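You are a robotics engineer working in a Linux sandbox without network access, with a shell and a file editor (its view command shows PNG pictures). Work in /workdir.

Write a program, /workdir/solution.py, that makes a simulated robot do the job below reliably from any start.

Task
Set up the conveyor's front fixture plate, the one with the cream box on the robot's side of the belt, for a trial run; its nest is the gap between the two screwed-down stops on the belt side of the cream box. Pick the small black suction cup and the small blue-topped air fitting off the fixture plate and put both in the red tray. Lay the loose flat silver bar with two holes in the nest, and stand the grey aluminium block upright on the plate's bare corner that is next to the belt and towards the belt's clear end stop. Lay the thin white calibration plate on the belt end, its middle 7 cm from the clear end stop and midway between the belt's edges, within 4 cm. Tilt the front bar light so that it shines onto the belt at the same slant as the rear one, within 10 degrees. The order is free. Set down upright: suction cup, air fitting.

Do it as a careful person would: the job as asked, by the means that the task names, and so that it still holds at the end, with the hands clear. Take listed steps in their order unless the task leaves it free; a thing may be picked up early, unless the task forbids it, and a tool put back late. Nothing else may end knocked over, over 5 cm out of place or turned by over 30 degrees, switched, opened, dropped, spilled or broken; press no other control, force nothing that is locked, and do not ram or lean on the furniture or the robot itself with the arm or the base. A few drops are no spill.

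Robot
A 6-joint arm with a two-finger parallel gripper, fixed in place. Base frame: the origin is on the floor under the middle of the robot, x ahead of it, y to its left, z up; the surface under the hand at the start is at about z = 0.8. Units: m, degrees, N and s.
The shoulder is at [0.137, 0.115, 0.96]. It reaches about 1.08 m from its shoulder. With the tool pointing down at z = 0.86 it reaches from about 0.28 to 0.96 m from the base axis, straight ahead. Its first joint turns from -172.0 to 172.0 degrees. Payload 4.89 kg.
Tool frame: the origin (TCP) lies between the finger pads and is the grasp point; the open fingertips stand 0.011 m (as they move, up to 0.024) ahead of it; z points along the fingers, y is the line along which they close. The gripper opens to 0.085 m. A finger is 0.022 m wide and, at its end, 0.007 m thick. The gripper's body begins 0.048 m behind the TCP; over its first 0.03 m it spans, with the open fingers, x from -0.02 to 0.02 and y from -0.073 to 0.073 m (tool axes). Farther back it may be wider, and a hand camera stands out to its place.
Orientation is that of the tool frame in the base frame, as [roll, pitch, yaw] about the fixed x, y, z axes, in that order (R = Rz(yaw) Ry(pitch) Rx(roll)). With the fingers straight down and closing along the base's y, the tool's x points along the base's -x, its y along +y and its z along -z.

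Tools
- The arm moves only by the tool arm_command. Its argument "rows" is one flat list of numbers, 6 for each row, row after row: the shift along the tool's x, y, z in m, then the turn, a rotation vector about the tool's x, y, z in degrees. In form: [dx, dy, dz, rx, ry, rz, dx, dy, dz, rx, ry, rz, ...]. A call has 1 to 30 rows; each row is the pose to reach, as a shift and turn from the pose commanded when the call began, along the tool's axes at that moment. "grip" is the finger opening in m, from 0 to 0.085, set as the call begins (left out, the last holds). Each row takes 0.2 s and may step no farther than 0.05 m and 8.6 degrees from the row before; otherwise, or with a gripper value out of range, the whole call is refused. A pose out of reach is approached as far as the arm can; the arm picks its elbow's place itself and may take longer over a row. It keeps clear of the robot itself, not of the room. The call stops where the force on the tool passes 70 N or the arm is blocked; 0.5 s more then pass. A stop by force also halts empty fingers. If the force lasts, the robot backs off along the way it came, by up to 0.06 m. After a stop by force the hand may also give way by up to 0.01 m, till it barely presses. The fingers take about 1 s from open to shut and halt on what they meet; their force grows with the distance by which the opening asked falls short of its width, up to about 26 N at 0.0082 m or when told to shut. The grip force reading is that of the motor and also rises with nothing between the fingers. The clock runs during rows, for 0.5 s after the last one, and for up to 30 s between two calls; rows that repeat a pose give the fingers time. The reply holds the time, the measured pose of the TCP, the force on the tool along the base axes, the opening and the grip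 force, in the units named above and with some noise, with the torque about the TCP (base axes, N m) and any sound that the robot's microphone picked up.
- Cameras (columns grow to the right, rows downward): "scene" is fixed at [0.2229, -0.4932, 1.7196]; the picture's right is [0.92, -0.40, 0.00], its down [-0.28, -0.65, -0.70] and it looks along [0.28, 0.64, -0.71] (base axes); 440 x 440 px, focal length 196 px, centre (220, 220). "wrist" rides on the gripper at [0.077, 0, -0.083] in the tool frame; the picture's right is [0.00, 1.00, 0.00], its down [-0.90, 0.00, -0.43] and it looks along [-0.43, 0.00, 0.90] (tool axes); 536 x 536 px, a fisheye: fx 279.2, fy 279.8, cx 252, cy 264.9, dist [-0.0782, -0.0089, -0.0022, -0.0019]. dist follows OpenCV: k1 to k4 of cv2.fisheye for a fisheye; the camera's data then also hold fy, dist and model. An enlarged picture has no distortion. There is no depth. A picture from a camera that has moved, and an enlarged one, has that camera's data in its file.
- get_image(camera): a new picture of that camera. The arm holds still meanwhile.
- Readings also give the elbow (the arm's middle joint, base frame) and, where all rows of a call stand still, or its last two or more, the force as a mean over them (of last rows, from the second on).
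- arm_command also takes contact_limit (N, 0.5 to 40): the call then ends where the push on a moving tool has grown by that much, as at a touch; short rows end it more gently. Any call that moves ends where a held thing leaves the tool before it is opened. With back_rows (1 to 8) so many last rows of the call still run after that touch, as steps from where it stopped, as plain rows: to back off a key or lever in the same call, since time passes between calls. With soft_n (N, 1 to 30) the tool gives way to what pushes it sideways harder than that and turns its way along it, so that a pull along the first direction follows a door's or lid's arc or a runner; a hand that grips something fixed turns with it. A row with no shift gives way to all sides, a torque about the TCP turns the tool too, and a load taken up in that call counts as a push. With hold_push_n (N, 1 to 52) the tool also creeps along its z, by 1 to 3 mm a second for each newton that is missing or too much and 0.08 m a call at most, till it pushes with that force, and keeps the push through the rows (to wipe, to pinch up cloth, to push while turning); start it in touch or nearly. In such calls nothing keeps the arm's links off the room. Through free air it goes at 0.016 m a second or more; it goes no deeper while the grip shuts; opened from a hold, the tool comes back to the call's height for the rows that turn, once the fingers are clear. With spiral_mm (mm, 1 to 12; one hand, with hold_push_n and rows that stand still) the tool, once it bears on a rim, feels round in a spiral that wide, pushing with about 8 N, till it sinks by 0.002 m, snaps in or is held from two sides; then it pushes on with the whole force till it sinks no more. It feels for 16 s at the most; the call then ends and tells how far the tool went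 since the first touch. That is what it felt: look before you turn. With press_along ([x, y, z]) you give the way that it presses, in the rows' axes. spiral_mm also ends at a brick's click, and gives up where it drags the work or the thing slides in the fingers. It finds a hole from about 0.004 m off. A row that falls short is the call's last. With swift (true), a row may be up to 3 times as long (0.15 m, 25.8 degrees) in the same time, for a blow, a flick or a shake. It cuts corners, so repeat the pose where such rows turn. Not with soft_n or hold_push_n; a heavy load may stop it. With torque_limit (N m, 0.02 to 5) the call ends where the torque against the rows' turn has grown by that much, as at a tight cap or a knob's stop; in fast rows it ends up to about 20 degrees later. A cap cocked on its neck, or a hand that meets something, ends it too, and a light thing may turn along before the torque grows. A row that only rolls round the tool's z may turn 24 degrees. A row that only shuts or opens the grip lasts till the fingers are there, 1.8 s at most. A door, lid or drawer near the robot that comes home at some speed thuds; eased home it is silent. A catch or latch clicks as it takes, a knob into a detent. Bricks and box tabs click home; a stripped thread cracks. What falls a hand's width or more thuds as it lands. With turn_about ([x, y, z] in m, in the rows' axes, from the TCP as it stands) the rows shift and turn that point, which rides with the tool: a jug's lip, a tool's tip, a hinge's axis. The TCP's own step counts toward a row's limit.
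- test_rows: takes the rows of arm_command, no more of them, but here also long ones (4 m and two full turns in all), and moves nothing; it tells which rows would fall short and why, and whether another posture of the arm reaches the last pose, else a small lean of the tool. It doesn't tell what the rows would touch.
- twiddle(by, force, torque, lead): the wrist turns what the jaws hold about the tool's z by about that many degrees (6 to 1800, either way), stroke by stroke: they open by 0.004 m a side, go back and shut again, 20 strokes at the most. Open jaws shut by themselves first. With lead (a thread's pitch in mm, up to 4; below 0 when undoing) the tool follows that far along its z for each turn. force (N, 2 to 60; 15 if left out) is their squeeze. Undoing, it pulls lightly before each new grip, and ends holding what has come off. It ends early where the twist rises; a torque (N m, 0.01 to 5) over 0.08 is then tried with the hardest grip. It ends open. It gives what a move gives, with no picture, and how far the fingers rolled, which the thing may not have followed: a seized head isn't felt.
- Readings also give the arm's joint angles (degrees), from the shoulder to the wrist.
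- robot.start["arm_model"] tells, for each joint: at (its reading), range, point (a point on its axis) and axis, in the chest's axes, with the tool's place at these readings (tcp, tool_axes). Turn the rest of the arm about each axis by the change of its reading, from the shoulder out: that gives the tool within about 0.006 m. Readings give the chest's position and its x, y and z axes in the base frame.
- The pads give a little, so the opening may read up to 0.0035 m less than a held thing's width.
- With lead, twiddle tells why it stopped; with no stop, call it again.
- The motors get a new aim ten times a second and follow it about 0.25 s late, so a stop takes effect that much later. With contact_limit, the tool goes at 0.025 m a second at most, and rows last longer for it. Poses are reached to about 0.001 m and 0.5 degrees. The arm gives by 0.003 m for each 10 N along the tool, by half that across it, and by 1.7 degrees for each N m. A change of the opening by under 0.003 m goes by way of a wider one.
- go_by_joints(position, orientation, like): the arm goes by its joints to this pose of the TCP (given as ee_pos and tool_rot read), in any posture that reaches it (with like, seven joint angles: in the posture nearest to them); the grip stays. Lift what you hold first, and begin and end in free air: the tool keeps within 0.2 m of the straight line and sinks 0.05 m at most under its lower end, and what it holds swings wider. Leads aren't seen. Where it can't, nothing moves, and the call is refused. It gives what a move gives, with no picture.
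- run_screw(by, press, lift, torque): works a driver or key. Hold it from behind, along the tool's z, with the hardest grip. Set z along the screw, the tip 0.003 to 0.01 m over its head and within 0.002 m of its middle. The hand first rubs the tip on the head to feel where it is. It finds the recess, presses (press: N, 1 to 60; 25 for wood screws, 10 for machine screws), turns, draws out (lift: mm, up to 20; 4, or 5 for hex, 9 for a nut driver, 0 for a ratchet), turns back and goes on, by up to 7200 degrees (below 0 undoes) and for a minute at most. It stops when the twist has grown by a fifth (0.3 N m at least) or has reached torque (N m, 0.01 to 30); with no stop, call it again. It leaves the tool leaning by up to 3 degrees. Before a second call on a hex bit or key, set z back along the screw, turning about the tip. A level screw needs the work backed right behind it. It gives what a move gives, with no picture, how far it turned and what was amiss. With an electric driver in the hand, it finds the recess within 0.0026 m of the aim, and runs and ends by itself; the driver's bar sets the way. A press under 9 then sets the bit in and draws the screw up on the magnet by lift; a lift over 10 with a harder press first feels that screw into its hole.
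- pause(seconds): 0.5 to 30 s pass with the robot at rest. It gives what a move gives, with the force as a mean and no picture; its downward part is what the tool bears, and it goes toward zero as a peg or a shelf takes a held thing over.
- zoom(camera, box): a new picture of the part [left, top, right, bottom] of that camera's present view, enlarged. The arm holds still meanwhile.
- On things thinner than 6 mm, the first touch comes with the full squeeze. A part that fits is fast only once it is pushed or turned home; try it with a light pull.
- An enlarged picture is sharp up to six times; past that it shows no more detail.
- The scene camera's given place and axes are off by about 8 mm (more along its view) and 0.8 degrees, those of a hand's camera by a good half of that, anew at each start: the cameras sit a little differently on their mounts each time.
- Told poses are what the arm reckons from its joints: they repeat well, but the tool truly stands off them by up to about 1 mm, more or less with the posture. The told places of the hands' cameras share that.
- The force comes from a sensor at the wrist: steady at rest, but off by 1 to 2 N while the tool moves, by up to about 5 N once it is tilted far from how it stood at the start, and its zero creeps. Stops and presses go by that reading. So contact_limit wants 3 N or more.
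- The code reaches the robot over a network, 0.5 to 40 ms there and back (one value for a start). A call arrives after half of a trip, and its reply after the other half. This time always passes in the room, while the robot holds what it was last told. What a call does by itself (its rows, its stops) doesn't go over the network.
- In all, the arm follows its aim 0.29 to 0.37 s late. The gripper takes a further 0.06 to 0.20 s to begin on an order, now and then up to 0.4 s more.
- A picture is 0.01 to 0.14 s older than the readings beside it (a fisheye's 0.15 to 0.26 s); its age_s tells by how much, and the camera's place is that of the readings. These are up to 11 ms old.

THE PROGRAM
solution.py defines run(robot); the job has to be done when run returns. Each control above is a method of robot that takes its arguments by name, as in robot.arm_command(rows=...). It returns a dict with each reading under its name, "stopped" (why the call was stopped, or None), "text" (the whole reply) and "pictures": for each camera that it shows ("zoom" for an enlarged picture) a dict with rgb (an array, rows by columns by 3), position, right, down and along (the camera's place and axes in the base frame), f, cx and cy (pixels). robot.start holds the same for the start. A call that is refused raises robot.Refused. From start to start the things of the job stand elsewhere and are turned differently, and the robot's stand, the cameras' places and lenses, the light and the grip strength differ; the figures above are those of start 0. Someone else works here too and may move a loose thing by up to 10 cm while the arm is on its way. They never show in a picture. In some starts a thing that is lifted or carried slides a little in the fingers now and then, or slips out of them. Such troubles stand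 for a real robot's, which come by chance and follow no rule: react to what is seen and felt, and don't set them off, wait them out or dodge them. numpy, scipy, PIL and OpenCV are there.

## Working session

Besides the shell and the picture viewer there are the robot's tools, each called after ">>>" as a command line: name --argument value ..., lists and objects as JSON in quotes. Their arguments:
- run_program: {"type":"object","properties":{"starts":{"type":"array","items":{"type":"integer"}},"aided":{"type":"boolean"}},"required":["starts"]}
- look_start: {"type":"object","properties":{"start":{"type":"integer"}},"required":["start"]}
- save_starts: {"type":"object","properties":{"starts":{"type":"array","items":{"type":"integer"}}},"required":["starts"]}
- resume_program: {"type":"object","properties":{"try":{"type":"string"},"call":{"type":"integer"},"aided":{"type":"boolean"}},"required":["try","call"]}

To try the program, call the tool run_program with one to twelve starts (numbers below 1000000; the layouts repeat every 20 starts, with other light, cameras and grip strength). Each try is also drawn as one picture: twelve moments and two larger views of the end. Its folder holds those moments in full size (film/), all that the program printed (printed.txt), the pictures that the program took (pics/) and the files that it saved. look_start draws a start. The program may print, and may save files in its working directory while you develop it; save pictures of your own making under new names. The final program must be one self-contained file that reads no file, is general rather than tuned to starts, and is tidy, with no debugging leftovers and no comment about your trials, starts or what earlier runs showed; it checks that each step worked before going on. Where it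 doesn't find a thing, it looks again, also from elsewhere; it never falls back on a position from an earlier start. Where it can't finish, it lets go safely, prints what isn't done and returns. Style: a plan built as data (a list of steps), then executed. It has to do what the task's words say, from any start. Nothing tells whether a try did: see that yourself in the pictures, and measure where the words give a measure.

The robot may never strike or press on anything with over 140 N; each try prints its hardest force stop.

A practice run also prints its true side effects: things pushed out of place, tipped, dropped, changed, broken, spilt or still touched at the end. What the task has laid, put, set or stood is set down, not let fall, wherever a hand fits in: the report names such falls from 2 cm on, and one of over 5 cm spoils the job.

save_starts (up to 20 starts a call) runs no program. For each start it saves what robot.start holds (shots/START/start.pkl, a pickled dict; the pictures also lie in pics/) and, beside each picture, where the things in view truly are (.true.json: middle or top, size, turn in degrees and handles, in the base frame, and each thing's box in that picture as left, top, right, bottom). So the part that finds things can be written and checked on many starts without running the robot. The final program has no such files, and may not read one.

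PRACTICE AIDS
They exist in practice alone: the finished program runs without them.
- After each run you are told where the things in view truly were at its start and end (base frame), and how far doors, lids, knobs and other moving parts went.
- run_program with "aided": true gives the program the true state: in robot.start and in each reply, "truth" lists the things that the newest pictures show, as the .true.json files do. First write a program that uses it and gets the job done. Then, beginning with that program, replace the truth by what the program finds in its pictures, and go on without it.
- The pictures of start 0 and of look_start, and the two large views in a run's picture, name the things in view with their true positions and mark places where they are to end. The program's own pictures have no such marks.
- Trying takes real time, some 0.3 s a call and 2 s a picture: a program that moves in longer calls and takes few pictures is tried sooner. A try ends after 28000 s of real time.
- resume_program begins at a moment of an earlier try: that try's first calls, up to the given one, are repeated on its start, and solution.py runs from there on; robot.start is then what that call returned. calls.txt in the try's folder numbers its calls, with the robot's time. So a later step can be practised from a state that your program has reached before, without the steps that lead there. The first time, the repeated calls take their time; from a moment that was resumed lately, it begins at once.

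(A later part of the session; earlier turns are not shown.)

```bash
cd /workdir && cat src/60_looking.py src/65_handling.py
```

```text
# ---------------------------------------------------------------- getting about

TRAVEL_ROOM = 0.02
CARRY_HEIGHT = 0.06  # over the table, clear of the tallest loose thing


class Workspace:
    """The arm at the station, with what is known of the things there."""

    def __init__(self, robot):
        self.arm = Arm(robot)
        self.rest = self.arm.pose
        self.station, self.belt_end = None, None
        self.places = {}
        self.held, self.in_hand = None, None

    def obstacles(self, but=None):
        return ([Box(self.station, *part) for part in FIXED_PARTS]
                + [box for thing, pose in self.places.items() if thing is not but for box in thing.solids(pose)])

    def level_under(self, points, but=None):
        """The height of the surface under each point, or of the top of what it lies in."""
        level = np.zeros(points.shape[:-1])
        for box in self.obstacles(but):
            if is_upright(box.frame) and box.frame.position[2] + box.low[2] < points[..., 2].max() + 0.02:
                top = box.frame.position[2] + box.high[2]
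                level = np.maximum(level, top * (np.maximum(*box.beyond(points)[:2]) < 0))
        return level

    def over_table(self, pose):
        x, _, z = self.station.inner(pose.position)
        return x < -0.2 or z < -0.1

    def arm_fits(self, tool, boxes):
        links = self.arm.links(tool)
        return links is not None and clearance(links, boxes, 0.1).min() > LINK_RADIUS

    def open_spots(self, thing, xs, ys):
        """Points of the table on this grid of the station, by how free they are and how near to the first."""
        spots = self.station.outer([[x, y, TABLE_TOP] for x in xs for y in ys])
        others = [other.box(pose) for other, pose in self.places.items() if other is not thing]
        worth = clearance(spots, others, thing.radius + 0.05) - 0.2 * np.linalg.norm(spots - spots[0], axis=1)
        return spots[np.argsort(-worth)]

    def passable(self, stations):
        """Whether the arm and what it holds have room on the way through these poses."""
        points = [finger_points(self.arm.opening, 0.012), hand_points(self.arm.opening)]
        points = np.vstack(points + ([self.in_hand.outer(self.held.points)] if self.held else []))
        poses = stations[:1] + [pose for ends in zip(stations, stations[1:]) for pose in way(*ends, 0.02, 8.0, False)]
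        boxes = self.obstacles()
        rooms = clearance(np.array([pose.outer(points) for pose in poses]), boxes, TRAVEL_ROOM).min(axis=1)
        for pose, room in zip(poses[1:], rooms[1:]):
            near_ends = [rooms[end] + 0.2 * level_distance(pose.position, poses[end].position) for end in (0, -1)]
            if room < min(TRAVEL_ROOM, *near_ends) - 0.003:
                return False
        return rooms[-1] > 0.0 and all(self.arm_fits(pose, boxes) for pose in poses[:1:-2])

    def legs(self, start, end):
        """Stations of the lowest free way up, across and down to the end; None if there is none."""
        if not self.held and self.passable([start, end]):
            return [end]
        lowest = max(start.position[2], end.position[2])
        for height in lowest + np.array([0.0, 0.015, 0.03, 0.045, 0.06, 0.09, 0.13, 0.18]):
            raised = [self.arm.within_reach(Pose(at_height(pose.position, height), pose.axes))
                      for pose in (start, end) if pose.position[2] < height - 0.005]
            if all(raised) and self.passable([start, *raised, end]):
                return [*raised, end]
        return None

    def detours(self, start, end):
        """Poses to go by, the best first. A held thing changes level over a free spot of the table."""
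        if self.held and self.over_table(start) != self.over_table(end):
            upper = end if self.over_table(start) else start
            lane = np.clip(self.station.inner(upper.position)[1], -0.125, 0.05)
            hanging = upper.position - self.held.foot(upper @ self.in_hand)
            for spot in self.open_spots(self.held, (-0.27, -0.3, -0.34), lane + np.array([0, 3, -3, 6, -6]) / 100)[:5]:
                yield [Pose(spot + CARRY_HEIGHT * UP + hanging, upper.axes)]
        yield []
        out, back = (pose.shifted(self.station.axes @ [-0.11, 0.0, 0.01]) for pose in (start, end))
        middle = self.station @ Pose(np.array([-0.32, 0.05, -0.08]), attitude())
        yield from ([back], [out], [middle], [middle, back], [out, middle], [out, middle, back])

    def route(self, start, end):
        for detour in self.detours(start, end):
            stations = []
            for ends in zip([start, *detour], [*detour, end]):
                legs = self.legs(*ends)
                if legs is None:
                    break
                stations += legs
            else:
                return stations
        return None

    def try_travel(self, target):
        """Go to a pose in free air, round whatever lies between; tells whether there was a way."""
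        stations = target and self.route(self.arm.pose, target)
        if stations:
            self.arm.move(*stations, step=0.035 if self.held else 0.045)
        return bool(stations)

    def travel(self, target):
        if not self.try_travel(target):
            raise Setback("there is no free way to a place")


# ---------------------------------------------------------------- looking

STATION_LOOKOUTS = [(0.70, -5.0, 15.0), (0.68, -25.0, 10.0), (0.68, 18.0, 10.0), (0.55, 0.0, 0.0), (0.70, 0.0, 35.0)]
CALIBRATION_VIEWS = [(0, 0, 0.2), (-90, 0, 0.2), (-90, 30, 0.19), (0, 35, 0.22), (90, 30, 0.19), (90, 0, 0.2)]
ON_STATION, ON_TABLE = (0.0, LID_TOP, BELT_TOP), (TABLE_TOP,)
LOOKOUTS = [  # x, y and height of the camera, the hand's yaw, the levels in view
    (-0.005, -0.06, 0.23, 0, ON_STATION), (0.0, 0.08, 0.24, -70, ON_STATION), (-0.08, -0.11, 0.23, 50, ON_STATION),
    (0.11, -0.14, 0.22, -80, ON_STATION), (-0.37, -0.08, 0.33, 0, ON_TABLE), (-0.37, 0.22, 0.36, 0, ON_TABLE),
    (-0.29, 0.05, 0.3, -80, ON_TABLE), (-0.29, -0.17, 0.3, -90, ON_TABLE), (-0.27, 0.28, 0.3, -60, ON_TABLE),
    (-0.38, -0.28, 0.36, 20, ON_TABLE), (-0.35, 0.48, 0.38, 20, ON_TABLE), (-0.42, -0.02, 0.28, 40, ON_TABLE),
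    (-0.1, -0.33, 0.38, -30, ON_TABLE), (-0.4, -0.52, 0.38, -30, ON_TABLE)]
SURE = {2: 0.76, 3: 0.65, 4: 0.58}  # the score at which so many close views confirm a thing


class Eyes:
    """Finds the station and the things with the hand camera."""

    def __init__(self, robot, space):
        self.space, self.arm = space, space.arm
        self.camera = Camera(robot, self.arm)
        self.last_seen = {}

    def viewpoint(self, target, height, axes, ahead=0.0, aside=0.0):
        return self.arm.within_reach(self.camera.stand(target, height, axes, ahead, aside), target)

    def find_station(self):
        """Find the station by its cream box and learn how the hand camera sits on its mount."""
        for radius, bearing, lean in STATION_LOOKOUTS:
            self.arm.move(Pose(turn(UP, bearing) @ [radius, 0.0, 1.3], attitude(bearing, lean)))
            picture = self.camera.wide()
            screws = find_lid_screws(picture, at_height(self.arm.pose.position, 0.8 - TABLE_TOP + LID_TOP), 0.3, 0.0008)
            if screws is None:
                continue
            station = fit_station([(picture, screws)])[0]
            lid, sightings = station.outer(LID_SCREWS.mean(axis=0)), []
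            for pose in filter(None, (self.viewpoint(lid, height, attitude(station.yaw + yaw, lean), 8.0)
                                      for yaw, lean, height in CALIBRATION_VIEWS)):
                self.arm.move(pose)
                picture = self.camera.close_up(lid, 0.08)
                screws = find_lid_screws(picture, lid, 0.095, 0.00025)
                if screws is not None:
                    sightings.append((picture, screws))
            if len(sightings) >= len(CALIBRATION_VIEWS) - 2:
                self.space.station, self.camera.error = fit_station(sightings)
                return
        raise Setback("the fixture plate's cream box is not to be seen")

    def find_belt_end(self):
        station = self.space.station
        end = station.outer([BELT_MIDDLE, END_STOP + 0.04, BELT_TOP])
        for yaw, lean, height in ((0.0, 25.0, 0.24), (-30.0, 15.0, 0.22), (20.0, 35.0, 0.24)):
            if self.space.try_travel(self.viewpoint(end, height, attitude(station.yaw + yaw, lean), 5.0)):
                self.space.belt_end = fit_belt_end(self.camera.close_up(end, 0.12), station)
                if self.space.belt_end is not None:
                    return
        raise Setback("the belt's end is not to be seen")

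    def sightings(self, thing, view, level):
        """Scored poses of what looks like the thing on a surface about that high, the likeliest first."""
        grid = view.points[::8, ::8] * [1, 1, 0] + level * UP
        allowed = ndimage.maximum_filter(np.abs(self.space.level_under(grid, thing) - level) < 0.01, 5)
        allowed = np.kron(allowed, np.ones((8, 8)))[:len(view.seen), :len(view.seen)]
        found = []
        for pose in thing.guesses(view, level, allowed):
            rise, middle = self.space.level_under(thing.foot(pose), thing) - level, thing.middle(pose)
            if thing is TRAY:
                found.append(thing.fit([view], pose))
            elif abs(rise) < 0.01:
                found.append(thing.fit([view], pose.shifted(view.along_rays(middle, middle[2] + rise) - middle)))
        return sorted((entry for entry in found if entry[0] > 0.35), key=first_of, reverse=True)

    def close_view(self, thing, foot):
        return thing.view(self.camera.close_up(foot + min(thing.size) / 2 * UP, thing.radius + 0.025), foot, 0.015)

    def viewpoints(self, thing, pose):
        """Tool poses with a clear sight of the thing, the handiest first; with their directions from it."""
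        foot, boxes = thing.foot(pose), self.space.obstacles(thing)
        height = 0.175 + (0.0 if thing.radius < 0.03 else 0.7 * thing.radius)
        corners = pose.outer(thing.points[::len(thing.points) // 12]) + 0.003 * UP
        options = []
        for turning, lean, (rank, slant) in itertools.product(
                (0, -50, 50, -100, 100), (0, 22), enumerate(((2, 0), (17, 19), (17, -19), (-16, 0), (0, 22), (0, -22)))):
            axes = attitude(heading(foot) - 10.0 + turning, lean)
            eye = self.camera.stand(foot, height, axes, *slant).outer(self.camera.mount.position)
            rays = corners + np.linspace(0.03, 1.0, 40)[:, None, None] * (eye - corners)
            hidden = 0.0 if thing is TRAY else (clearance(rays, boxes, 0.01).min(axis=0) < 0.0).mean()
            options.append((rank + abs(turning) / 8 + lean / 3 + 200 * hidden, axes, slant))
        for _, axes, slant in sorted(options, key=first_of):
            tool = self.viewpoint(foot, height, axes, *slant)
            if tool and clearance(tool.outer(hand_points(FULL_OPENING)), boxes, 0.1).min() > TRAVEL_ROOM \
                    and self.space.arm_fits(tool, boxes):
                yield tool, unit(tool.outer(self.camera.mount.position) - foot)

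    def inspect(self, thing, guess):
        """The thing's pose if close looks from several directions agree that it is about there."""
        foot, views, directions, poses = thing.foot(guess), [], [], [guess]
        for tool, direction in self.viewpoints(thing, guess):
            if any(direction @ other > np.cos(np.radians(16.0)) for other in directions) \
                    or not self.space.try_travel(tool):
                continue
            directions.append(direction)
            views.append(self.close_view(thing, foot))
            poses += [pose for _, pose in self.sightings(thing, views[-1], foot[2])[:3]]
            if len(views) in SURE:
                score, pose = max((thing.fit(views, pose) for pose in poses), key=first_of)
                if score > SURE[len(views)]:
                    return pose
                if score < 0.35 or len(views) == max(SURE):
                    break
        return None

    def still_there(self, thing):
        """Whether a look from here shows the thing where it was last seen."""
        pose = self.space.places[thing]
        foot = thing.foot(pose)
        view = thing.view(self.camera.wide(), foot, 0.015) if thing is TRAY else self.close_view(thing, foot)
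        score, seen = thing.fit([view], pose)
        return score > 0.45 and level_distance(thing.foot(seen), foot) < 0.003 + 0.05 * thing.radius

    def search(self, things, near):
        """Look round from one lookout after another, the nearest first, until all these things are found."""
        station, missing = self.space.station, list(things)
        for x, y, height, yaw, levels in sorted(LOOKOUTS, key=lambda at: level_distance(at, station.inner(near))):
            below = station.outer([x, y, levels[0]])
            if not self.space.try_travel(self.viewpoint(below, height, attitude(yaw))):
                continue
            picture, leads = self.camera.wide(), []
            for thing, level in itertools.product(missing, station.position[2] + np.array(levels)):
                view = thing.view(picture, at_height(below, level), 0.8 * height)
                for _, guess in self.sightings(thing, view, level)[:3]:
                    foot = thing.foot(guess)
                    leads += [(*seen, thing) for seen in self.sightings(thing, self.close_view(thing, foot), foot[2])[:1]]
                    if leads and leads[-1][0] > 0.85 and leads[-1][2] is thing:
                        break
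            for score, guess, thing in sorted(leads, key=first_of, reverse=True):
                pose = thing in missing and score > 0.5 and self.inspect(thing, guess)
                if pose:
                    self.space.places[thing] = pose
                    missing.remove(thing)
            if not missing:
                return
        raise Lost("not to be seen: " + ", ".join(thing.name for thing in missing))

    def find(self, thing):
        """The thing's pose from a fresh look, wherever it has got to."""
        places = self.space.places
        if thing in places:
            self.last_seen[thing] = places[thing].position
            places[thing] = self.inspect(thing, places[thing])
            if places[thing] is None:
                del places[thing]
        if thing not in places:
            self.search([thing], self.last_seen.get(thing, self.arm.pose.position))
        return places[thing]


# ---------------------------------------------------------------- picking and placing

GRIP_ROOM = 0.004
TIP_GAP = 0.0007  # between the fingertips and the surface, on a low thing
HOVER = 0.035


@dataclass
class Grasp:
    tool: Pose
    opening: float
    width: float
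    in_hand: Pose  # the thing's pose in the tool frame


class Hand:
    """Takes things from wherever and however they lie to where they belong."""

    def __init__(self, space, eyes):
        self.space, self.eyes, self.arm = space, eyes, space.arm
        self.failed = []

    def room(self, fingers, body, level, boxes):
        """The room round the fingers, which may come close to the level, and round the rest of the hand."""
        fingers = np.concatenate([fingers[..., :2], np.maximum(fingers[..., 2:], level + GRIP_ROOM)], axis=-1)
        return np.minimum(clearance(fingers, boxes, GRIP_ROOM).min(axis=-1),
                          clearance(body, boxes, 2 * GRIP_ROOM).min(axis=-1) - GRIP_ROOM)

    def seat(self, thing, pose, hold, lean, boxes):
        """Cost and grasp of the best seat of the pads round the point held; the cost is infinite if there is none."""
        axes, level = attitude(wrap(hold.heading - 90.0), lean), thing.foot(pose)[2]
        depth, shift = np.meshgrid([0.008, 0.0055, 0.003], np.arange(-0.009, 0.0091, 0.003))
        tips = hold.point + depth.reshape(-1, 1) * axes[:, 2] + shift.reshape(-1, 1) * axes[:, 0]
        sunk = np.maximum(level + TIP_GAP + 0.011 * abs(axes[2, 0]) - tips[:, 2], 0.0)
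        tips += np.outer(sunk / axes[2, 2], axes[:, 2])
        shift, _, depth = ((tips - hold.point) @ axes).T
        firm = np.minimum(depth, 0.011 - np.abs(shift)) > min(0.0025, 0.35 * (hold.point[2] - level))
        if not firm.any():
            return np.inf, None
        places = (tips - tip_reach(hold.width) * axes[:, 2])[firm, None]
        options = []
        for gap in (0.016, 0.01):
            opening = min(hold.width + gap, FULL_OPENING)
            shut, opened = (places + finger_points(width) @ axes.T for width in (hold.width, opening))
            room = self.room(np.hstack([shut, opened]), places + hand_points(opening) @ axes.T, level, boxes)
            if hold.width < min(thing.size):
                room = np.minimum(room, clearance(shut, thing.untouchable(pose), GRIP_ROOM).min(axis=1) + 0.001)
            costs = 300 * (0.008 - depth + np.abs(shift))[firm] + 200 * (0.016 - gap) + 1500 * (GRIP_ROOM - room)
            options += [(cost, place[0], opening) for cost, place in zip(costs[room > 0], places[room > 0])]
        if not options:
            return np.inf, None
        cost, place, opening = min(options, key=first_of)
        return cost, Grasp(Pose(place, axes), opening, hold.width, Pose(place, axes).inverse() @ pose)

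    def grasps(self, thing, seen):
        """The grasps that have room, the best first; those that have failed before come later."""
        boxes, options = self.space.obstacles(thing), []
        for pose in thing.lookalikes(seen):
            holds = thing.holds(pose)
            for hold, lean in itertools.product(holds, range(-60, 61, 5 if len(holds) <= 4 else 20)):
                cost, grasp = self.seat(thing, pose, hold, lean, boxes)
                if grasp:
                    failures = sum(level_distance(tool.position, grasp.tool.position) < 0.015
                                   and angle_between(tool.axes, grasp.tool.axes) < 12.0 for tool in self.failed)
                    options.append((cost + hold.cost + abs(lean) / 8 + awkwardness(grasp.tool) + 4 * failures, grasp))
        return [grasp for _, grasp in sorted(options, key=first_of)]

    def release(self, thing, grasp, goals):
        """Of these poses for the thing the handiest that has room, with the tool's pose; None if none has."""
        boxes, opening = self.space.obstacles(thing), min(grasp.width + 0.012, FULL_OPENING)
        fingers = np.vstack([finger_points(opening), finger_points(grasp.width), grasp.in_hand.outer(thing.points)])
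        options = []
        for rank, goal in enumerate(goals):
            tool, level = goal @ grasp.in_hand.inverse(), thing.foot(goal)[2]
            body = tool.outer(hand_points(opening))
            if min(tool.outer(fingers)[:, 2].min() + 0.0002, body[:, 2].min() - GRIP_ROOM) > level:
                room = self.room(tool.outer(fingers), body, level, boxes)
                options += [(awkwardness(tool) + rank / len(goals) - 1500 * room, goal, tool)] * int(room > 0)
        for _, goal, tool in sorted(options, key=first_of):
            tool = self.arm.within_reach(tool, goal.position, 10.0)
            if tool and self.approachable(tool, HOVER, boxes):
                return goal, tool
        return None

    def approachable(self, tool, height, boxes):
        """Whether the arm has room to bring the hand straight down to this pose from that much higher."""
        above = self.space.arm_fits(tool, boxes) and self.above(tool, height)
        return bool(above) and self.space.arm_fits(above, boxes) \
            and clearance(above.outer(hand_points(0.04)), boxes, 0.1).min() > GRIP_ROOM

    def above(self, tool, height):
        return self.arm.within_reach(tool.shifted(height * UP), tool.outer(0.02 * UP) + height * UP, 25.0)

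    def stopovers(self, thing, axes):
        """Poses for the thing on free spots of the table, tilted like these axes."""
        spots = self.space.open_spots(thing, (-0.31, -0.27, -0.36), (0.05, -0.03, 0.13, -0.11, 0.21, -0.19, -0.27))
        return [thing.resting(spot, turn(UP, yaw) @ axes) for spot in spots[:3] for yaw in range(0, 360, 30)]

    def choose(self, thing, pose, goals):
        """A grasp and where to go with it: to the goals if one allows that, else to a stopover on the table."""
        grasps, boxes = self.grasps(thing, pose), self.space.obstacles(thing)
        stages = [(goals, [grasp for grasp in grasps if is_upright(pose) and grasp.tool.axes[2, 2] < -0.9]),
                  (self.stopovers(thing, np.eye(3)), grasps), (self.stopovers(thing, pose.axes), grasps)]
        for targets, choices in stages:
            for grasp in choices:
                if self.approachable(grasp.tool, self.look_height(thing, grasp), boxes) \
                        and self.release(thing, grasp, targets):
                    return grasp, targets
        raise Setback(f"there is no room to take the {thing.name}")

    def look_height(self, thing, grasp):
        """How far over a grasp the hand has the thing in full view."""
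        top = (grasp.tool @ grasp.in_hand).outer(thing.points)[:, 2].max()
        return top + 0.045 - grasp.tool.outer(finger_points(grasp.opening))[:, 2].min()

    def pick(self, thing, grasp, look_again):
        tool, height = grasp.tool, self.look_height(thing, grasp)
        self.failed.append(tool)
        self.arm.grip(grasp.opening)
        self.space.travel(self.above(tool, height))
        if look_again and not self.eyes.still_there(thing):
            raise Setback(f"the {thing.name} no longer shows where it was")
        self.arm.move(self.above(tool, height - 0.03), step=0.02)
        level = thing.foot(self.space.places[thing])[2]
        shut_gap, open_gap = (tool.outer(finger_points(width))[:, 2].min() - level
                              for width in (grasp.width, grasp.opening))
        if shut_gap < 0.003:
            if not self.arm.feel(tool.shifted(-(open_gap + 0.008) * UP), 0.002):
                raise Setback(f"there is no surface under the {thing.name}")
            rise = self.arm.pose.position[2] + open_gap - tool.position[2]
            if rise > 0.0055:
                raise Setback(f"a finger met something on the way to the {thing.name}")
            tool = tool.shifted(rise * UP)
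            self.arm.follow([tool])
        elif self.arm.feel(tool, 0.004):
            raise Setback(f"a finger met something on the way to the {thing.name}")
        self.arm.grip(0.0)
        if not -0.004 < self.arm.opening - grasp.width < 0.003:
            self.arm.grip(grasp.opening)
            raise Setback(f"the fingers missed the {thing.name}")
        self.failed.pop()
        self.space.held, self.space.in_hand = thing, grasp.in_hand
        del self.space.places[thing]
        self.arm.move(self.above(tool, HOVER), step=0.015)
        self.check_hold(grasp)

    def check_hold(self, grasp):
        if self.arm.opening < grasp.width / 2:
            raise Slip("the fingers are empty")

    def hover(self, grasp, goals):
        """Carry the held thing over one of these poses; tells which, and the tool's pose there."""
        release = self.release(self.space.held, grasp, goals)
        if release is None:
            raise Setback(f"there is no room to set the {self.space.held.name} down")
        self.space.travel(self.above(release[1], HOVER))
        self.check_hold(grasp)
        return release

    def set_down(self, goal, tool):
        thing = self.space.held
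        touched = self.arm.feel(tool.shifted(0.015 * UP), 0.005) or self.arm.feel(tool.shifted(-0.008 * UP), 0.002)
        if not touched or self.arm.pose.position[2] > tool.position[2] + 0.02:
            raise Setback(f"the {thing.name} found no surface at the right height")
        self.let_go()
        self.space.places[thing] = goal
        self.lift()

    def let_go(self):
        self.arm.grip(min(self.arm.opening + 0.012, FULL_OPENING))
        self.space.held = None

    def lift(self):
        above = self.above(self.arm.pose, 0.05)
        if above and self.space.arm_fits(above, self.space.obstacles()):
            self.arm.move(above, step=0.02)

    def bring(self, thing, place):
        """Take the thing to its place, by way of the table if it has to be stood up or held otherwise."""
        for _ in range(4):
            place.locate(self.eyes)
            pose = self.eyes.find(thing)
            goals = place.goals(self.space, thing)
            grasp, targets = self.choose(thing, pose, goals)
            tried_here = any(level_distance(tool.position, grasp.tool.position) < 0.008 for tool in self.failed)
            self.pick(thing, grasp, look_again=not tried_here)
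            release = self.hover(grasp, targets)
            if targets is goals and not place.unmoved(self.eyes):
                place.locate(self.eyes)
                release = self.hover(grasp, place.goals(self.space, thing))
            self.set_down(*release)
            if targets is goals:
                return
        raise Setback(f"no grasp takes the {thing.name} to its place")

    def recover(self, setback):
        """Set down what is still held, on the table if possible, and lift the hand clear."""
        thing = self.space.held
        try:
            if thing and not isinstance(setback, Slip):
                self.put_aside(thing)
        except Slip:
            pass
        finally:
            self.eyes.last_seen[thing] = self.arm.pose.position
        self.space.held = None
        self.lift()

    def put_aside(self, thing):
        grasp = Grasp(self.arm.pose, self.arm.opening, self.arm.opening, self.space.in_hand)
        try:
            self.lift()
            self.set_down(*self.hover(grasp, self.stopovers(thing, (grasp.tool @ grasp.in_hand).axes)))
        except Setback as setback:
            if self.space.held and not isinstance(setback, Slip):
                foot = thing.foot(self.arm.pose @ grasp.in_hand)
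                self.arm.feel(self.arm.pose.shifted((self.space.level_under(foot) - foot[2] - 0.01) * UP), 0.004)
                self.let_go()


def awkwardness(tool):
    """How far the wrist is turned from its middle, in quarter turns."""
    return abs(tilt_and_yaw(tool.axes)[2] - heading(tool.position) + 10.0) / 90
```

```bash
cd /workdir && cat src/70_plan.py dev/harness.py dev/lib.py dev/build.sh dev/plantest.py dev/collect.py
```

```text
# ---------------------------------------------------------------- places and steps


class Place:
    """Where a thing belongs; one that is part of the station needs no look of its own."""

    def locate(self, eyes):
        pass

    def unmoved(self, eyes):
        return True


class InTray(Place):
    def locate(self, eyes):
        eyes.find(TRAY)

    def unmoved(self, eyes):
        return eyes.still_there(TRAY)

    def goals(self, space, thing):
        spots = space.places[TRAY].outer([[x, y, TRAY.FLOOR] for y in (0.0, -0.02, 0.02) for x in (-0.03, 0.03)])
        others = [other.box(pose) for other, pose in space.places.items() if other not in (thing, TRAY)]
        worth = clearance(spots, others, 0.04) + 0.01 * np.hypot(*spots.T[:2]) - 0.002 * (np.arange(6) > 1)
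        return [Pose(spot, turn(UP, yaw)) for spot in spots[np.argsort(-worth)[:2]] for yaw in range(0, 360, 20)]

    def holds(self, space, pose):
        return (np.abs(space.places[TRAY].inner(pose.position)) < np.array(TRAY.size) / 2 - [0.015, 0.015, 0.0]).all()


@dataclass
class OnFixture(Place):
    point: np.ndarray
    leeway: tuple
    yaws: tuple

    def goals(self, space, thing):
        return [space.station @ Pose(self.point, turn(UP, yaw)) for yaw in self.yaws]

    def holds(self, space, pose):
        return (np.abs(space.station.inner(pose.position) - self.point) < self.leeway).all()


@dataclass
class OnBeltEnd(Place):
    from_stop: float
    leeway: float

    def locate(self, eyes):
        if eyes.space.belt_end is None:
            eyes.find_belt_end()

    def point(self, space):
        return space.belt_end + self.from_stop * space.station.axes[:, 1]

    def goals(self, space, thing):
        return [Pose(self.point(space), turn(UP, space.station.yaw + yaw)) for yaw in (90, 270)]

    def holds(self, space, pose):
        return np.linalg.norm(pose.position - self.point(space)) < self.leeway


@dataclass
class Transfer:
    words: str
    thing: Thing
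    place: Place

    def do(self, hand):
        hand.bring(self.thing, self.place)

    def done(self, eyes):
        self.place.locate(eyes)
        pose = eyes.find(self.thing)
        return is_upright(pose) and self.place.holds(eyes.space, pose)


@dataclass
class MatchLights:
    words: str
    leeway: float

    def measure(self, eyes):
        """Slant and pivot of the front and the rear light."""
        station, front, rear = eyes.space.station, [], []
        for x, z, lean in ((0.03, 0.215, 45.0), (-0.01, 0.165, 56.0), (0.01, 0.19, 50.0), (-0.03, 0.145, 60.0)):
            eyes.space.travel(eyes.arm.within_reach(station @ Pose(np.array([x, FRONT_PIVOT[1], z]), attitude(0, lean))))
            front.append(eyes.camera.close_up(station.outer(FRONT_PIVOT), 0.065))
            rear.append(eyes.camera.close_up(station.outer(REAR_PIVOT), 0.065))
            if len(front) > 1:
                fits = fit_light(front[-2:], station, FRONT_PIVOT), fit_light(rear[-2:], station, REAR_PIVOT)
                if all(fits):
                    return fits
        raise Setback("a bar light is not to be seen")

    def do(self, hand):
        arm, station = hand.arm, hand.space.station
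        (slant, pivot), (wanted, _) = self.measure(hand.eyes)
        along = station.axes[:, 1]
        pivot = pivot - 0.06 * along

        def hold(angle, back=0.0):
            axes = turn(-along, angle) @ attitude(station.yaw + 90.0)
            return Pose(pivot - (0.01 + back) * axes[:, 2], axes)

        first = next((angle for angle in np.arange(slant, 80.0) if arm.reaches(hold(angle))), None)
        if first is None:
            raise Setback("the front light is out of reach")
        arm.grip(0.06)
        hand.space.travel(arm.within_reach(hold(first, 0.065), pivot))
        if arm.feel(hold(first), 0.005, 4.0):
            raise Setback("a finger met something on the way to the front light")
        arm.grip(0.0)
        try:
            if abs(arm.opening - LIGHT_WIDTH) > 0.007:
                raise Setback("the fingers missed the front light")
            angles = np.linspace(first, wanted, int(abs(wanted - first) / 2.5) + 2)
            arm.follow([hold(angle) for angle in angles] + [hold(wanted)] * 2)
        finally:
            arm.grip(0.06)
        arm.move(arm.within_reach(hold(wanted, 0.08), pivot), step=0.02)

    def done(self, eyes):
        (slant, _), (wanted, _) = self.measure(eyes)
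        return abs(slant - wanted) <= self.leeway


PLAN = [
    Transfer("stand the suction cup in the red tray", CUP, InTray()),
    Transfer("stand the air fitting in the red tray", FITTING, InTray()),
    Transfer("lay the silver bar in the nest", BAR, OnFixture(NEST, (0.012, 0.03, 0.005), (0, 180))),
    Transfer("lay the calibration plate on the belt end", PLATE, OnBeltEnd(0.07, 0.022)),
    Transfer("stand the aluminium block on the bare corner", BLOCK,
             OnFixture(BARE_CORNER, (0.014, 0.014, 0.005), (0, 90, 180, 270))),
    MatchLights("tilt the front bar light to the rear one's slant", 5.0),
]
ROUNDS, TRIES = 3, 5


def survey(eyes):
    """Find the station and see where the loose things are, so that the arm keeps clear of them."""
    eyes.find_station()
    for things, near in (([CUP, FITTING], (0.0, -0.06, 0.0)), ([BAR, BLOCK, PLATE, TRAY], (-0.4, 0.1, TABLE_TOP))):
        try:
            eyes.search(things, eyes.space.station.outer(near))
        except Setback as setback:
            print(f"While looking round: {setback}.")


def carry_out(step, hand, troubles):
    """Try the step until a look shows that it is done."""
    for _ in range(TRIES):
        try:
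            step.do(hand)
            if step.done(hand.eyes):
                return
            print(f"To {step.words}: not right yet.")
        except troubles as setback:
            print(f"To {step.words}: {setback}.")
            with suppress(*troubles):
                hand.recover(setback)
            if isinstance(setback, Lost):
                return


def confirmed(step, eyes, troubles):
    with suppress(*troubles):
        return step.done(eyes)
    return False


def run(robot):
    space = Workspace(robot)
    eyes = Eyes(robot, space)
    hand = Hand(space, eyes)
    troubles, remaining = (Setback, robot.Refused), PLAN
    try:
        survey(eyes)
        for _ in range(ROUNDS):
            for step in remaining:
                carry_out(step, hand, troubles)
            remaining = [step for step in PLAN[::-1] if not confirmed(step, eyes, troubles)][::-1]
            if not remaining:
                break
        space.travel(space.rest)
    except troubles as setback:
        print(f"Stopped: {setback}.")
    for step in remaining:
        print(f"Not done: {step.words}.")


# ======== dev harness
import pickle as _pk, time as _time
class _Rec:
    def __init__(s, robot):
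        s._r = robot; s.start = robot.start; s.Refused = robot.Refused; s.log = [('start', {}, robot.start, '')]; s.truth = {}; s._t(robot.start); s.tag = ''
    def _t(s, rep):
        for t in rep.get('truth', []):
            s.truth[t['name']] = {**s.truth.get(t['name'], {}), **t}
    def __getattr__(s, name):
        def call(**kw):
            import sys
            f = sys._getframe(1); names = []
            while f and len(names) < 7: names.append(f.f_code.co_name); f = f.f_back
            rep = getattr(s._r, name)(**kw); s._t(rep)
            s.log.append((name, kw, rep, s.tag or '<'.join(names)))
            if rep.get('stopped') and 'as much as was asked' not in rep['stopped']: print('#', len(s.log) - 1, 'STOP at', rep.get('ee_pos')); _p('STOP', rep['stopped'][:60], rep.get('ee_pos'), rep.get('opening'))
            for l in rep['text'].split('\n'):
                if any(w in l for w in ('sound', 'heard', 'thud', 'out of reach', 'short')): _p(l)
            return rep
        return call
_N = {CUP:'spare suction cup',FITTING:'push-in air fitting',BAR:'spare stop block',BLOCK:'aluminium sample block',PLATE:'dotted calibration plate',TRAY:'reject tray'}
_LOG = open('dev.txt', 'w')
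def _p(*a): print(len(REC.log) - 1, *a, file=_LOG, flush=True)
np.set_printoptions(precision=4, suppress=True, linewidth=200)
def _wrap(cls, name, after):
    f = getattr(cls, name)
    def g(self, *a, **k):
        r = f(self, *a, **k); after(self, r, *a); return r
    setattr(cls, name, g)
def _err(thing, pose):
    T = REC.truth.get(_N[thing])
    if not (T and pose): return ''
    return f"err {((thing.middle(pose) - T.get('centre', T.get('top')))[:2] * 1000).round(1)} tilt {T.get('tilt')}"
def _ps(thing, pose): return pose and f"{thing.foot(pose)} {'up' if is_upright(pose) else 'tipped ' + str(round(heading(pose.axes[:, 2])))} yaw {pose.yaw:.0f}"
_FITS = []
def _fit(self, r, views, pose):
    if len(views) > 1: _FITS.append((len(views), round(r[0], 2)))
    _FITS1[:] = [round(r[0], 2)]
_FITS1 = []
_wrap(Thing, 'fit', _fit)
def _insp(self, r, thing, guess):
    _p('inspect', thing.name, [max(s for n, s in _FITS if n == k) for k in sorted({n for n, s in _FITS})], _ps(thing, r) or ('NONE at ' + _ps(thing, guess)), _err(thing, r or guess)); _FITS.clear()
_wrap(Eyes, 'inspect', _insp)
_wrap(Eyes, 'still_there', lambda s, r, t: _p('still', t.name, r, _FITS1))
_wrap(Eyes, 'sightings', lambda s, r, t, v, l: len(v.seen) * v.pixel > 0.35 and _p('wide', t.name, round(l, 3), [round(e[0], 2) for e in r][:3], r and _err(t, r[0][1])))
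_wrap(Eyes, 'find_station', lambda s, r: (_p('station', s.space.station.position, round(s.space.station.yaw, 2), s.camera.error), _pk.dump((s.space.station.position, s.space.station.axes, s.camera.error), open('cal.pkl', 'wb'))))
_wrap(Hand, 'choose', lambda s, r, t, p, g: _p('grasp', t.name, r[0].tool.position, tilt_and_yaw(r[0].tool.axes).round(), r[0].opening, 'final' if r[1] is g else 'upright' if is_upright(r[1][0]) else 'lying'))
_wrap(Hand, 'hover', lambda s, r, *a: (_p('release', r[0].position, r[1].position, tilt_and_yaw(r[1].axes).round())))
_wrap(Arm, 'feel', lambda s, r, t, *a: r and _p('touch left', ((s.pose.position - t.position) * 1000).round(1), REC.log[-1][2]['force']))
_wrap(Arm, 'grip', lambda s, r, o: o == 0 and _p('grip', s.opening, REC.log[-1][2]['gripper_force'], REC.log[-1][2]['force']))
_wrap(MatchLights, 'measure', lambda s, r, e: _p('lights', r[0][0], r[1][0]))
def _hold(s, r, g):
    if not REC.truth: return
    sp = s.space
    REC.tag = 'inhand'; s.eyes.camera.close_up(s.arm.pose.outer(sp.held.middle(sp.in_hand)), sp.held.radius + 0.02); REC.tag = ''
    T = REC.truth[_N[sp.held]]
    _p('inhand', sp.held.name, s.arm.opening, 'off', ((s.arm.pose.inner(T['centre']) - sp.held.middle(sp.in_hand)) * 1000).round(1), 'tilt', T['tilt'], 'planned', round(np.degrees(np.arccos(np.clip((s.arm.pose @ sp.in_hand).axes[2, 2], -1, 1)))))
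_wrap(Hand, 'check_hold', _hold)
_run = run
def run(robot):
    global REC
    REC = _Rec(robot); t0 = _time.process_time()
    try:
        _run(REC)
    finally:
        print('# cpu', round(_time.process_time() - t0, 1), 'pictures', sum(1 for l in REC.log if l[0] in ('zoom', 'get_image')))
        _pk.dump(REC.log, open('log.pkl', 'wb'))
import glob,pickle,sys
for _f in sorted(glob.glob('/workdir/src/*.py')): exec(compile(open(_f).read(),_f,'exec'))
np.set_printoptions(precision=4,suppress=True,linewidth=170)
class Run:
    def __init__(s,d):
        s.d=d; s.log=pickle.load(open(d+'/log.pkl','rb')); st=s.start=s.log[0][2]
        s.arm=Arm(s); s.cam=Camera(s,s.arm); s.err=np.zeros(6)
        try:
            p,a,s.err=pickle.load(open(d+'/cal.pkl','rb')); s.st=Pose(p,a)
        except OSError: pass
    def pic(s,i):
        return Picture(list(s.log[i][2]['pictures'].values())[0],s.cam.mount,s.err,next(l[2]['opening'] for l in s.log[i::-1] if 'opening' in l[2]))
    def idx(s,tag=''):
        return [i for i,l in enumerate(s.log) if l[0] in('zoom','get_image') and tag in l[3]]
    def pics(s,tag): return [s.pic(i) for i in s.idx(tag)]
    def truth(s,name,upto=None):
        T=None
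        for l in s.log[:None if upto is None else upto+1]:
            for t in l[2].get('truth',[]):
                if t['name']==name: T={**(T or {}),**t}
        return T
    def calib(s,tag='cal'):
        o=np.array(s.truth('belt end')['top'])-[0.886,-0.205,1.017]+[0.74,-0.042,1.05]; s.o=o
        s.S=[(p,find_lid_screws(p,o+LID_SCREWS.mean(0),0.09,0.00025)) for p in s.pics(tag)]
        s.st,s.err=fit_station(s.S); return s
def bgr(p): return np.ascontiguousarray(np.clip(p.rgb,0,255).astype(np.uint8)[...,::-1])
def grid(ims,cols,path='v/a.png',size=None):
    if size: ims=[cv2.resize(i,(size,size),interpolation=cv2.INTER_AREA if size<i.shape[0] else cv2.INTER_CUBIC) for i in ims]
    ims=list(ims)
    while len(ims)%cols: ims.append(np.zeros_like(ims[0]))
    cv2.imwrite(path,np.vstack([np.hstack(ims[i:i+cols]) for i in range(0,len(ims),cols)]))
def plane(p,st,origin,a,b,na,nb,res,g=0.01,gamma=0.7):
    """columns along a, rows along b (station frame)"""
    origin=np.array(origin,float)
    G=origin+np.arange(na)[None,:,None]*res*a+np.arange(nb)[:,None,None]*res*b
    im=(255*(np.clip(p.colours(st.outer(G)),0,255)/255)**gamma).astype(np.uint8)[...,::-1].copy()
    for i in range(int(na*res/g)+1):
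        if i%2==0: cv2.putText(im,f'{(origin+i*g*a)@abs(a)*1000:.0f}',(int(i*g/res)-10,10),0,0.35,(0,255,0))
        for j in range(int(nb*res/g)+1): cv2.circle(im,(round(i*g/res),round(j*g/res)),1,(0,0,255),-1)
    for j in range(0,int(nb*res/g)+1,2): cv2.putText(im,f'{(origin+j*g*b)@abs(b)*1000:.0f}',(0,int(j*g/res)+4),0,0.35,(0,255,0))
    return im
cd /workdir
if [ "$1" = dev ]; then cat src/*.py dev/harness.py $2 > solution.py; else cat src/*.py > solution.py; fi
python3 -m py_compile solution.py && rm -rf __pycache__
import sys,time
exec(open('/workdir/dev/lib.py').read())
r=Run('runs/008_start0')
rng=np.random.default_rng(int(sys.argv[1])); N=int(sys.argv[2]); zone=sys.argv[3]
def setup():
    sp=Workspace(r); ey=Eyes(r,sp); h=Hand(sp,ey)
    sp.station=Pose(np.array([[.74,-.042,1.05],[.79,.008,1.05],[.74,-.142,1.05]][rng.integers(3)])); st=sp.station
    sp.belt_end=st.outer([BELT_MIDDLE,END_STOP,BELT_TOP])
    sp.places[TRAY]=st@Pose(np.array([rng.uniform(-.47,-.3),rng.uniform(.22,.45),TABLE_TOP]),turn(UP,rng.uniform(0,180)))
    def move(*t,**k): sp.arm.pose=t[-1]
    sp.arm.move=move
    return sp,ey,h,st
res=[]
for k in range(N):
    sp,ey,h,st=setup(); step=PLAN[rng.choice([0,0,1,1,2,3,4,4]) if zone!='tray' else rng.integers(2)]; thing=step.thing
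    if zone=='tray': thing=PLAN[rng.integers(2)].thing
    for _ in range(100):
        axes=turn(UP,rng.uniform(0,360))@(thing.tipped[0] if thing.tipped and rng.random()<(0.7 if thing is not BAR else 0.2) else np.eye(3))
        p={'table':[rng.uniform(-.48,-.24),rng.uniform(-.25,.3),TABLE_TOP],'wall':[rng.uniform(-.24,-.11),rng.uniform(-.22,.25),TABLE_TOP],'top':[rng.uniform(-.14,.14),rng.uniform(-.15,.12),0.05]}.get(zone)
        p=st.outer(p) if p else sp.places[TRAY].outer([rng.uniform(-.08,.08),rng.uniform(-.055,.055),0.004])
        p[2]=sp.level_under(p); pose=thing.resting(p,axes); P=pose.outer(thing.points); P[:,2]+=0.0025
        if clearance(P,sp.obstacles(),0.01).min()>0.0005: break
    sp.places[thing]=pose; t0=time.time(); tr=[]; d=f'{thing.name} st{st.position[:2]} {st.inner(p).round(3)} {"up" if is_upright(pose) else "tip"} {heading(pose.axes[:,2] if not is_upright(pose) else pose.axes[:,0]):.0f}'
    try:
        for hop in range(4):
            dirs=[]
            for tool,dr in ey.viewpoints(thing,pose):
                if any(dr@o>np.cos(np.radians(16)) for o in dirs) or not sp.try_travel(tool): continue
                dirs.append(dr)
                if len(dirs)==2: break
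            if len(dirs)<2: raise Setback('views')
            goals=step.place.goals(sp,thing); g,targets=h.choose(thing,pose,goals)
            tr.append(f'{np.degrees(np.arccos(-g.tool.axes[2,2]-1e-12*np.sign(-g.tool.axes[2,2]))):.0f}')
            sp.arm.opening=g.opening; tr.append('go'); sp.travel(h.above(g.tool,h.look_height(thing,g))); tr.pop()
            sp.arm.pose=h.above(g.tool,HOVER); sp.held,sp.in_hand=thing,g.in_hand; sp.arm.opening=g.width; del sp.places[thing]
            pose,tool=h.hover(g,targets); sp.held=None; sp.places[thing]=pose; sp.arm.pose=tool; sp.arm.opening=min(.085,g.width+.012); h.lift()
            tr.append('F' if targets is goals else 'U' if is_upright(pose) else 'L')
            if targets is goals: break
        else: raise Setback('hops')
        res.append(''.join(tr))
        if time.time()-t0>25: print('slow',d,tr,round(time.time()-t0))
    except Setback as e:
        print('FAIL',d,tr,e,round(time.time()-t0)); res.append('x')
print(zone,res)

def _run(robot):
    cell = Cell(robot); arm = cell.arm
    cell.survey(); st = cell.station
    cell.search([CUP, FITTING]); cell.search([BAR, BLOCK, PLATE, TRAY], st.outer([-0.37, -0.05, 0]))
    k = int(round(robot.start['pictures']['wrist']['rgb'].astype(float).sum())) % 1000
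    T = REC.truth['reject tray']['top']
    k = {(0.34, 0.21): 0, (0.31, 0.39): 1, (0.44, 0.25): 2, (0.4, 0.38): 3, (0.37, 0.31): 4}.get((round(T[0], 2), round(T[1], 2)), 5)
    tray = cell.places[TRAY].position + 0.004 * UP
    P = dict(tray=tray, t1=st.outer([-0.26, 0.13, TABLE_TOP]), t2=st.outer([-0.25, -0.02, TABLE_TOP]), t3=st.outer([-0.27, -0.24, TABLE_TOP]), t4=st.outer([-0.35, -0.3, TABLE_TOP]),
             lid=st.outer([-0.08, 0, LID_TOP]), strip=st.outer([-0.07, -0.115, 0]), nest=st.outer([0.0, 0.0, 0]))
    where = {CUP: ['t1', 'tray', 'lid', 'strip', 'nest', 't2'], FITTING: ['tray', 't1', 'strip', 't2', 'lid', 'nest'], BLOCK: ['t3', 'strip', 't3', 'lid', 't3', 't3'], BAR: ['t4'] * 6}
    def views(thing, p):
        if thing in cell.places: del cell.places[thing]
        for j, (d, yaw, aside) in enumerate(((0.3, 0, 10), (0.19, -40, 0), (0.17, 40, 24), (0.24, -80, -15))):
            try:
                cell.travel(cell.viewpoint(p, d, attitude(yaw), aside))
            except Setback as s:
                continue
            if j in (0, 3):
                REC.tag = 'W ' + thing.name; cell.camera.wide()
                p = np.array(REC.truth[_N[thing]]['centre'])
                if st.inner(p)[0] > -0.235 and p[2] < 0.9:
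                    REC.tag = 'Z ' + thing.name; cell.camera.close_up(p, thing.radius + 0.025); REC.tag = ''
                    break
            REC.tag = 'Z ' + thing.name; cell.camera.close_up(p, thing.radius + 0.025); REC.tag = ''
        print(k, thing.name, p, REC.truth[_N[thing]]['tilt'])
    for thing in (CUP, FITTING, BAR, BLOCK):
        try:
            thing.sure = 0.3
            cell.pick(thing)
            p = P[where[thing][k]]
            if thing is BAR:
                axes = turn(X, -62) @ attitude(0); up = 0.07
            else:
                axes = attitude(-90, -55); up = 0.04 if where[thing][k] in ('tray', 'nest') else 0.03
                if p[2] > 1: axes = attitude(90, -50); up += 0.005
            mid = axes @ thing.middle(cell.in_hand)
            tool = Pose(p + up * UP - mid, axes)
            cell.travel(tool.shifted(0.06 * UP)); arm.feel(tool, 0.005)
            arm.grip(0.06); cell.held = None; arm.move(tool.shifted(0.08 * UP))
            views(thing, p)
        except (Setback, robot.Refused) as s:
            print(thing.name, s); cell.held = None
    if k < 2:
        for y in (-0.2, 0.0, 0.2):
            for z, lean in ((-0.12, 35), (-0.02, 35)):
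                pose = st @ Pose(np.array([-0.26, y, z]), attitude(0, lean))
                if arm.reaches(pose):
                    cell.travel(pose); arm.grip(0.085); REC.tag = 'under'; cell.camera.wide(); REC.tag = ''
```

>>> run_program --starts '[40]' --aided true

```text
start 40: the program ran to its end; ended at 428 s after 244 calls; force stops 0; side effects: none; picture: runs/011_start40/film.png
truly, at the start (base frame, m): reject tray top [0.405, 0.337, 0.802], turned 168.0 degrees; aluminium sample block middle [0.451, 0.008, 0.823], turned 16.0 degrees; front fixture plate corner top [0.73, -0.162, 1.05], turned -90.0 degrees; front bar light middle [0.806, 0.357, 1.113], turned to 5.0 degrees (shut 0.0, open 75.0); spare stop block middle [0.341, -0.117, 0.804], turned -93.0 degrees; front fixture nest top [0.74, -0.042, 1.052], turned -90.0 degrees; dotted calibration plate middle [0.275, -0.2, 0.802], turned -90.0 degrees; belt end top [0.886, -0.205, 1.017], turned -90.0 degrees
truly, at the end (base frame, m): spare suction cup middle [0.433, 0.326, 0.816], turned -36.0 degrees; reject tray top [0.405, 0.337, 0.802], turned 168.0 degrees; push-in air fitting middle [0.372, 0.338, 0.814], turned 126.0 degrees; aluminium sample block middle [0.736, -0.164, 1.073], turned 0.0 degrees; front fixture plate corner top [0.73, -0.162, 1.05], turned -90.0 degrees; front bar light middle [0.806, 0.357, 1.113], turned to 39.8 degrees (shut 0.0, open 75.0); spare stop block middle [0.744, -0.041, 1.054], turned -90.0 degrees; front fixture nest top [0.74, -0.042, 1.052], turned -90.0 degrees; dotted calibration plate middle [0.884, -0.196, 1.019], turned -90.0 degrees; belt end top [0.886, -0.205, 1.017], turned -90.0 degrees
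truly, parts that move: front bar light turns from 0 (shut) to 75 (open) degrees: 5 at the start, 5 to 39.8 on the way, 39.8 at the end; front fixture plate slides from 0 (shut) to 932 (open) mm: 0 at the start, 0 to 0 on the way, 0 at the end; front drag chain bend slides from 0 (shut) to 468 (open) mm: 0 at the start, 0 to 0 on the way, 0 at the end; rear board pusher slides from 0 (shut) to 92 (open) mm: 0 at the start, 0 to 0 on the way, 0 at the end; rear fixture plate slides from 0 (shut) to 932 (open) mm: 0 at the start, 0 to 0 on the way, 0 at the end; rear drag chain bend slides from 0 (shut) to 468 (open) mm: 0 at the start, 0 to 0 on the way, 0 at the end; main switch turns from 0 (shut) to 90 (open) degrees: 90 at the start, 90 to 90 on the way, 90 at the end; belt start button slides from 0 (shut) to 3 (open) mm: -0 at the start, -0 to -0 on the way, -0 at the end
# cpu 32.3 pictures 102
```

```bash
cd /workdir && cat runs/011_start40/dev.txt | cut -c1-170; cat runs/011_start40/printed.txt
```

```text
14 station [ 0.7401 -0.0417  1.0495] -0.17 [ 0.0032 -0.001   0.0036 -0.3939 -0.1128 -0.1061]
16 wide suction cup 1.05 [0.86, 0.85, 0.63] err [-0.6 -1.2] tilt 0
17 wide suction cup 1.09 [] []
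17 wide suction cup 1.017 [0.49] err [  58.  -266.6] tilt 0
18 wide air fitting 1.05 [0.89, 0.7] err [-0.8 -0.7] tilt 0
19 wide air fitting 1.09 [] []
19 wide air fitting 1.017 [] []
23 inspect suction cup [0.96] [0.7443 0.0071 1.0495] up yaw -10 err [0.3 0.1] tilt 0
27 inspect air fitting [0.89] [ 0.7221 -0.1317  1.0495] up yaw 9 err [-0.9 -0.7] tilt 0
29 wide silver bar 0.8 [0.76] err [-0.6  1.8] tilt 0
30 wide aluminium block 0.8 [0.55] err [-0.9  1.2] tilt 0
31 wide calibration plate 0.8 [] []
31 wide red tray 0.8 [] []
35 inspect silver bar [0.89] [ 0.3403 -0.1159  0.7995] up yaw 177 err [-0.7  1.1] tilt 0
39 inspect aluminium block [0.89] [0.4501 0.0086 0.7995] up yaw 17 err [-0.9  0.6] tilt 0
41 wide calibration plate 0.8 [0.57] err [-1.2  1.9] tilt 0
42 wide red tray 0.8 [] []
46 inspect calibration plate [0.84] [ 0.2747 -0.1983  0.7995] up yaw 90 err [-0.3  1.7] tilt 0
48 wide red tray 0.8 [0.75] err [-0.6  2.6] tilt 0
53 inspect red tray [0.83] [0.4023 0.3313 0.7995] up yaw 168 err [-2.7 -5.7] tilt 0
57 inspect red tray [0.83] [0.4033 0.3306 0.7995] up yaw 167 err [-1.7 -6.4] tilt 0
61 inspect suction cup [0.96] [0.7432 0.0064 1.0515] up yaw 3 err [-0.8 -0.6] tilt 0
61 grasp suction cup [0.7432 0.0064 1.0866] [  0.  -0. -90.] 0.0238 final
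64 still suction cup True [0.88]
67 grip 0.0081 20.7 [-0.7, -0.4, 0.5]
69 inhand suction cup 0.0081 off [ 0.8  0.9 -1. ] tilt 1 planned 0
72 inhand suction cup 0.0081 off [-1.7  1.2  0.1] tilt 0 planned 0
72 release [0.4325 0.324  0.803 ] [0.4325 0.324  0.8381] [ 0. -0. 27.]
73 still red tray True [0.95]
75 touch left [-0.1  0.4  8.7] [-0.1, -0.6, 1.3]
81 inspect red tray [0.79] [0.4006 0.331  0.7995] up yaw 168 err [-4.4 -6. ] tilt 0
85 inspect suction cup [0.97] [0.4329 0.3252 0.803 ] up yaw -1 err [-0.1 -0.8] tilt 0
89 inspect red tray [0.8] [0.4011 0.3308 0.7995] up yaw 168 err [-3.9 -6.2] tilt 0
93 inspect air fitting [0.89] [ 0.7223 -0.1316  1.0495] up yaw 17 err [-0.7 -0.6] tilt 0
93 grasp air fitting [ 0.7223 -0.1376  1.0782] [  0.  -0. -90.] 0.0304 final
96 still air fitting True [0.89]
99 grip 0.0147 21.0 [-0.4, -0.1, 0.1]
101 inhand air fitting 0.0147 off [ 0.4  0.8 -1.3] tilt 0 planned 0
104 inhand air fitting 0.0147 off [-1.4  0.7 -0.7] tilt 0 planned 0
104 release [0.3718 0.3373 0.803 ] [0.3768 0.3406 0.8317] [ 0. -0. 33.]
105 still red tray True [1.0]
107 touch left [-0.3 -0.3  8.1] [-0.7, -0.4, 1.1]
113 inspect red tray [0.8] [0.4011 0.3309 0.7995] up yaw 167 err [-3.9 -6.1] tilt 0
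117 inspect air fitting [0.88] [0.3718 0.3385 0.803 ] up yaw 137 err [-0.2  0.5] tilt 0
121 inspect silver bar [0.91] [ 0.3403 -0.1159  0.7995] up yaw 177 err [-0.7  1.1] tilt 0
121 grasp silver bar [ 0.3403 -0.1159  0.8242] [ 0. -0. -3.] 0.035 final
124 still silver bar True [0.83]
126 touch left [ 0.2 -0.4  8.1] [-0.4, -0.4, 1.2]
128 grip 0.0192 20.6 [-0.4, -0.6, 0.9]
130 inhand silver bar 0.0192 off [-0.6 -0.4 -0.6] tilt 0 planned 0
133 inhand silver bar 0.0189 off [-0.7  1.5 -0.7] tilt 0 planned 0
133 release [ 0.7431 -0.0417  1.0495] [ 0.7431 -0.0417  1.0742] [ 0. -0. -0.]
135 touch left [ 0.1 -0.4  8.4] [-0.3, -0.5, 1.9]
141 inspect silver bar [0.78] [ 0.7428 -0.0409  1.0495] up yaw 0 err [-1.2  0.1] tilt 0
147 inspect calibration plate [0.84] [ 0.2747 -0.1984  0.7995] up yaw 90 err [-0.3  1.6] tilt 0
147 grasp calibration plate [ 0.2747 -0.1984  0.8167] [  0.  -0. -90.] 0.085 final
150 still calibration plate True [0.9]
152 touch left [-0.4  0.1  7.6] [-0.4, -1.7, 1.7]
154 grip 0.0699 20.4 [-0.4, -0.4, 0.0]
156 inhand calibration plate 0.0699 off [-1.7  0.4 -1. ] tilt 0 planned 0
159 inhand calibration plate 0.0699 off [ 1.1  0.8 -0.7] tilt 2 planned 2
159 release [ 0.8834 -0.1962  1.0165] [ 0.8834 -0.1962  1.0337] [  0.  -0. -90.]
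161 touch left [-0.1 -0.   8. ] [-0.4, -0.5, 1.3]
167 inspect calibration plate [0.96] [ 0.8833 -0.196   1.0165] up yaw 90 err [-0.7 -0. ] tilt 0
171 inspect aluminium block [0.89] [0.4501 0.0088 0.7995] up yaw 16 err [-0.9  0.8] tilt 0
171 grasp aluminium block [0.4501 0.0088 0.8426] [ 0. -0. 16.] 0.046 final
174 still aluminium block True [0.79]
177 grip 0.03 20.3 [-0.2, -0.1, 1.0]
179 inhand aluminium block 0.03 off [-1.1  0.2 -0.6] tilt 0 planned 0
182 inhand aluminium block 0.03 off [-1.   0.4 -0.1] tilt 0 planned 0
182 release [ 0.7347 -0.1647  1.0495] [ 0.7347 -0.1647  1.0926] [ 0. -0. -0.]
184 touch left [ 0.3 -0.3  8.3] [-0.2, -1.2, 0.5]
190 inspect aluminium block [0.91] [ 0.7349 -0.1639  1.0495] up yaw 1 err [-1.1  0.1] tilt 0
196 lights 5.0 40.0
200 grip 0.0339 21.1 [-0.6, -0.6, 1.5]
209 lights 38.0 41.0
215 lights 38.0 41.0
219 inspect aluminium block [0.93] [ 0.735  -0.164   1.0495] up yaw 1 err [-1.  0.] tilt 0
223 inspect calibration plate [0.94] [ 0.8834 -0.1963  1.0165] up yaw 90 err [-0.6 -0.3] tilt 0
227 inspect silver bar [0.78] [ 0.7428 -0.0409  1.0495] up yaw 0 err [-1.2  0.1] tilt 0
231 inspect red tray [0.8] [0.4011 0.3309 0.7995] up yaw 167 err [-3.9 -6.1] tilt 0
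235 inspect air fitting [0.89] [0.372  0.3383 0.803 ] up yaw 137 err [0.  0.3] tilt 0
239 inspect red tray [0.81] [0.4014 0.3308 0.7995] up yaw 168 err [-3.6 -6.2] tilt 0
243 inspect suction cup [0.96] [0.4327 0.3248 0.803 ] up yaw -2 err [-0.3 -1.2] tilt 0
# cpu 32.3 pictures 102
```

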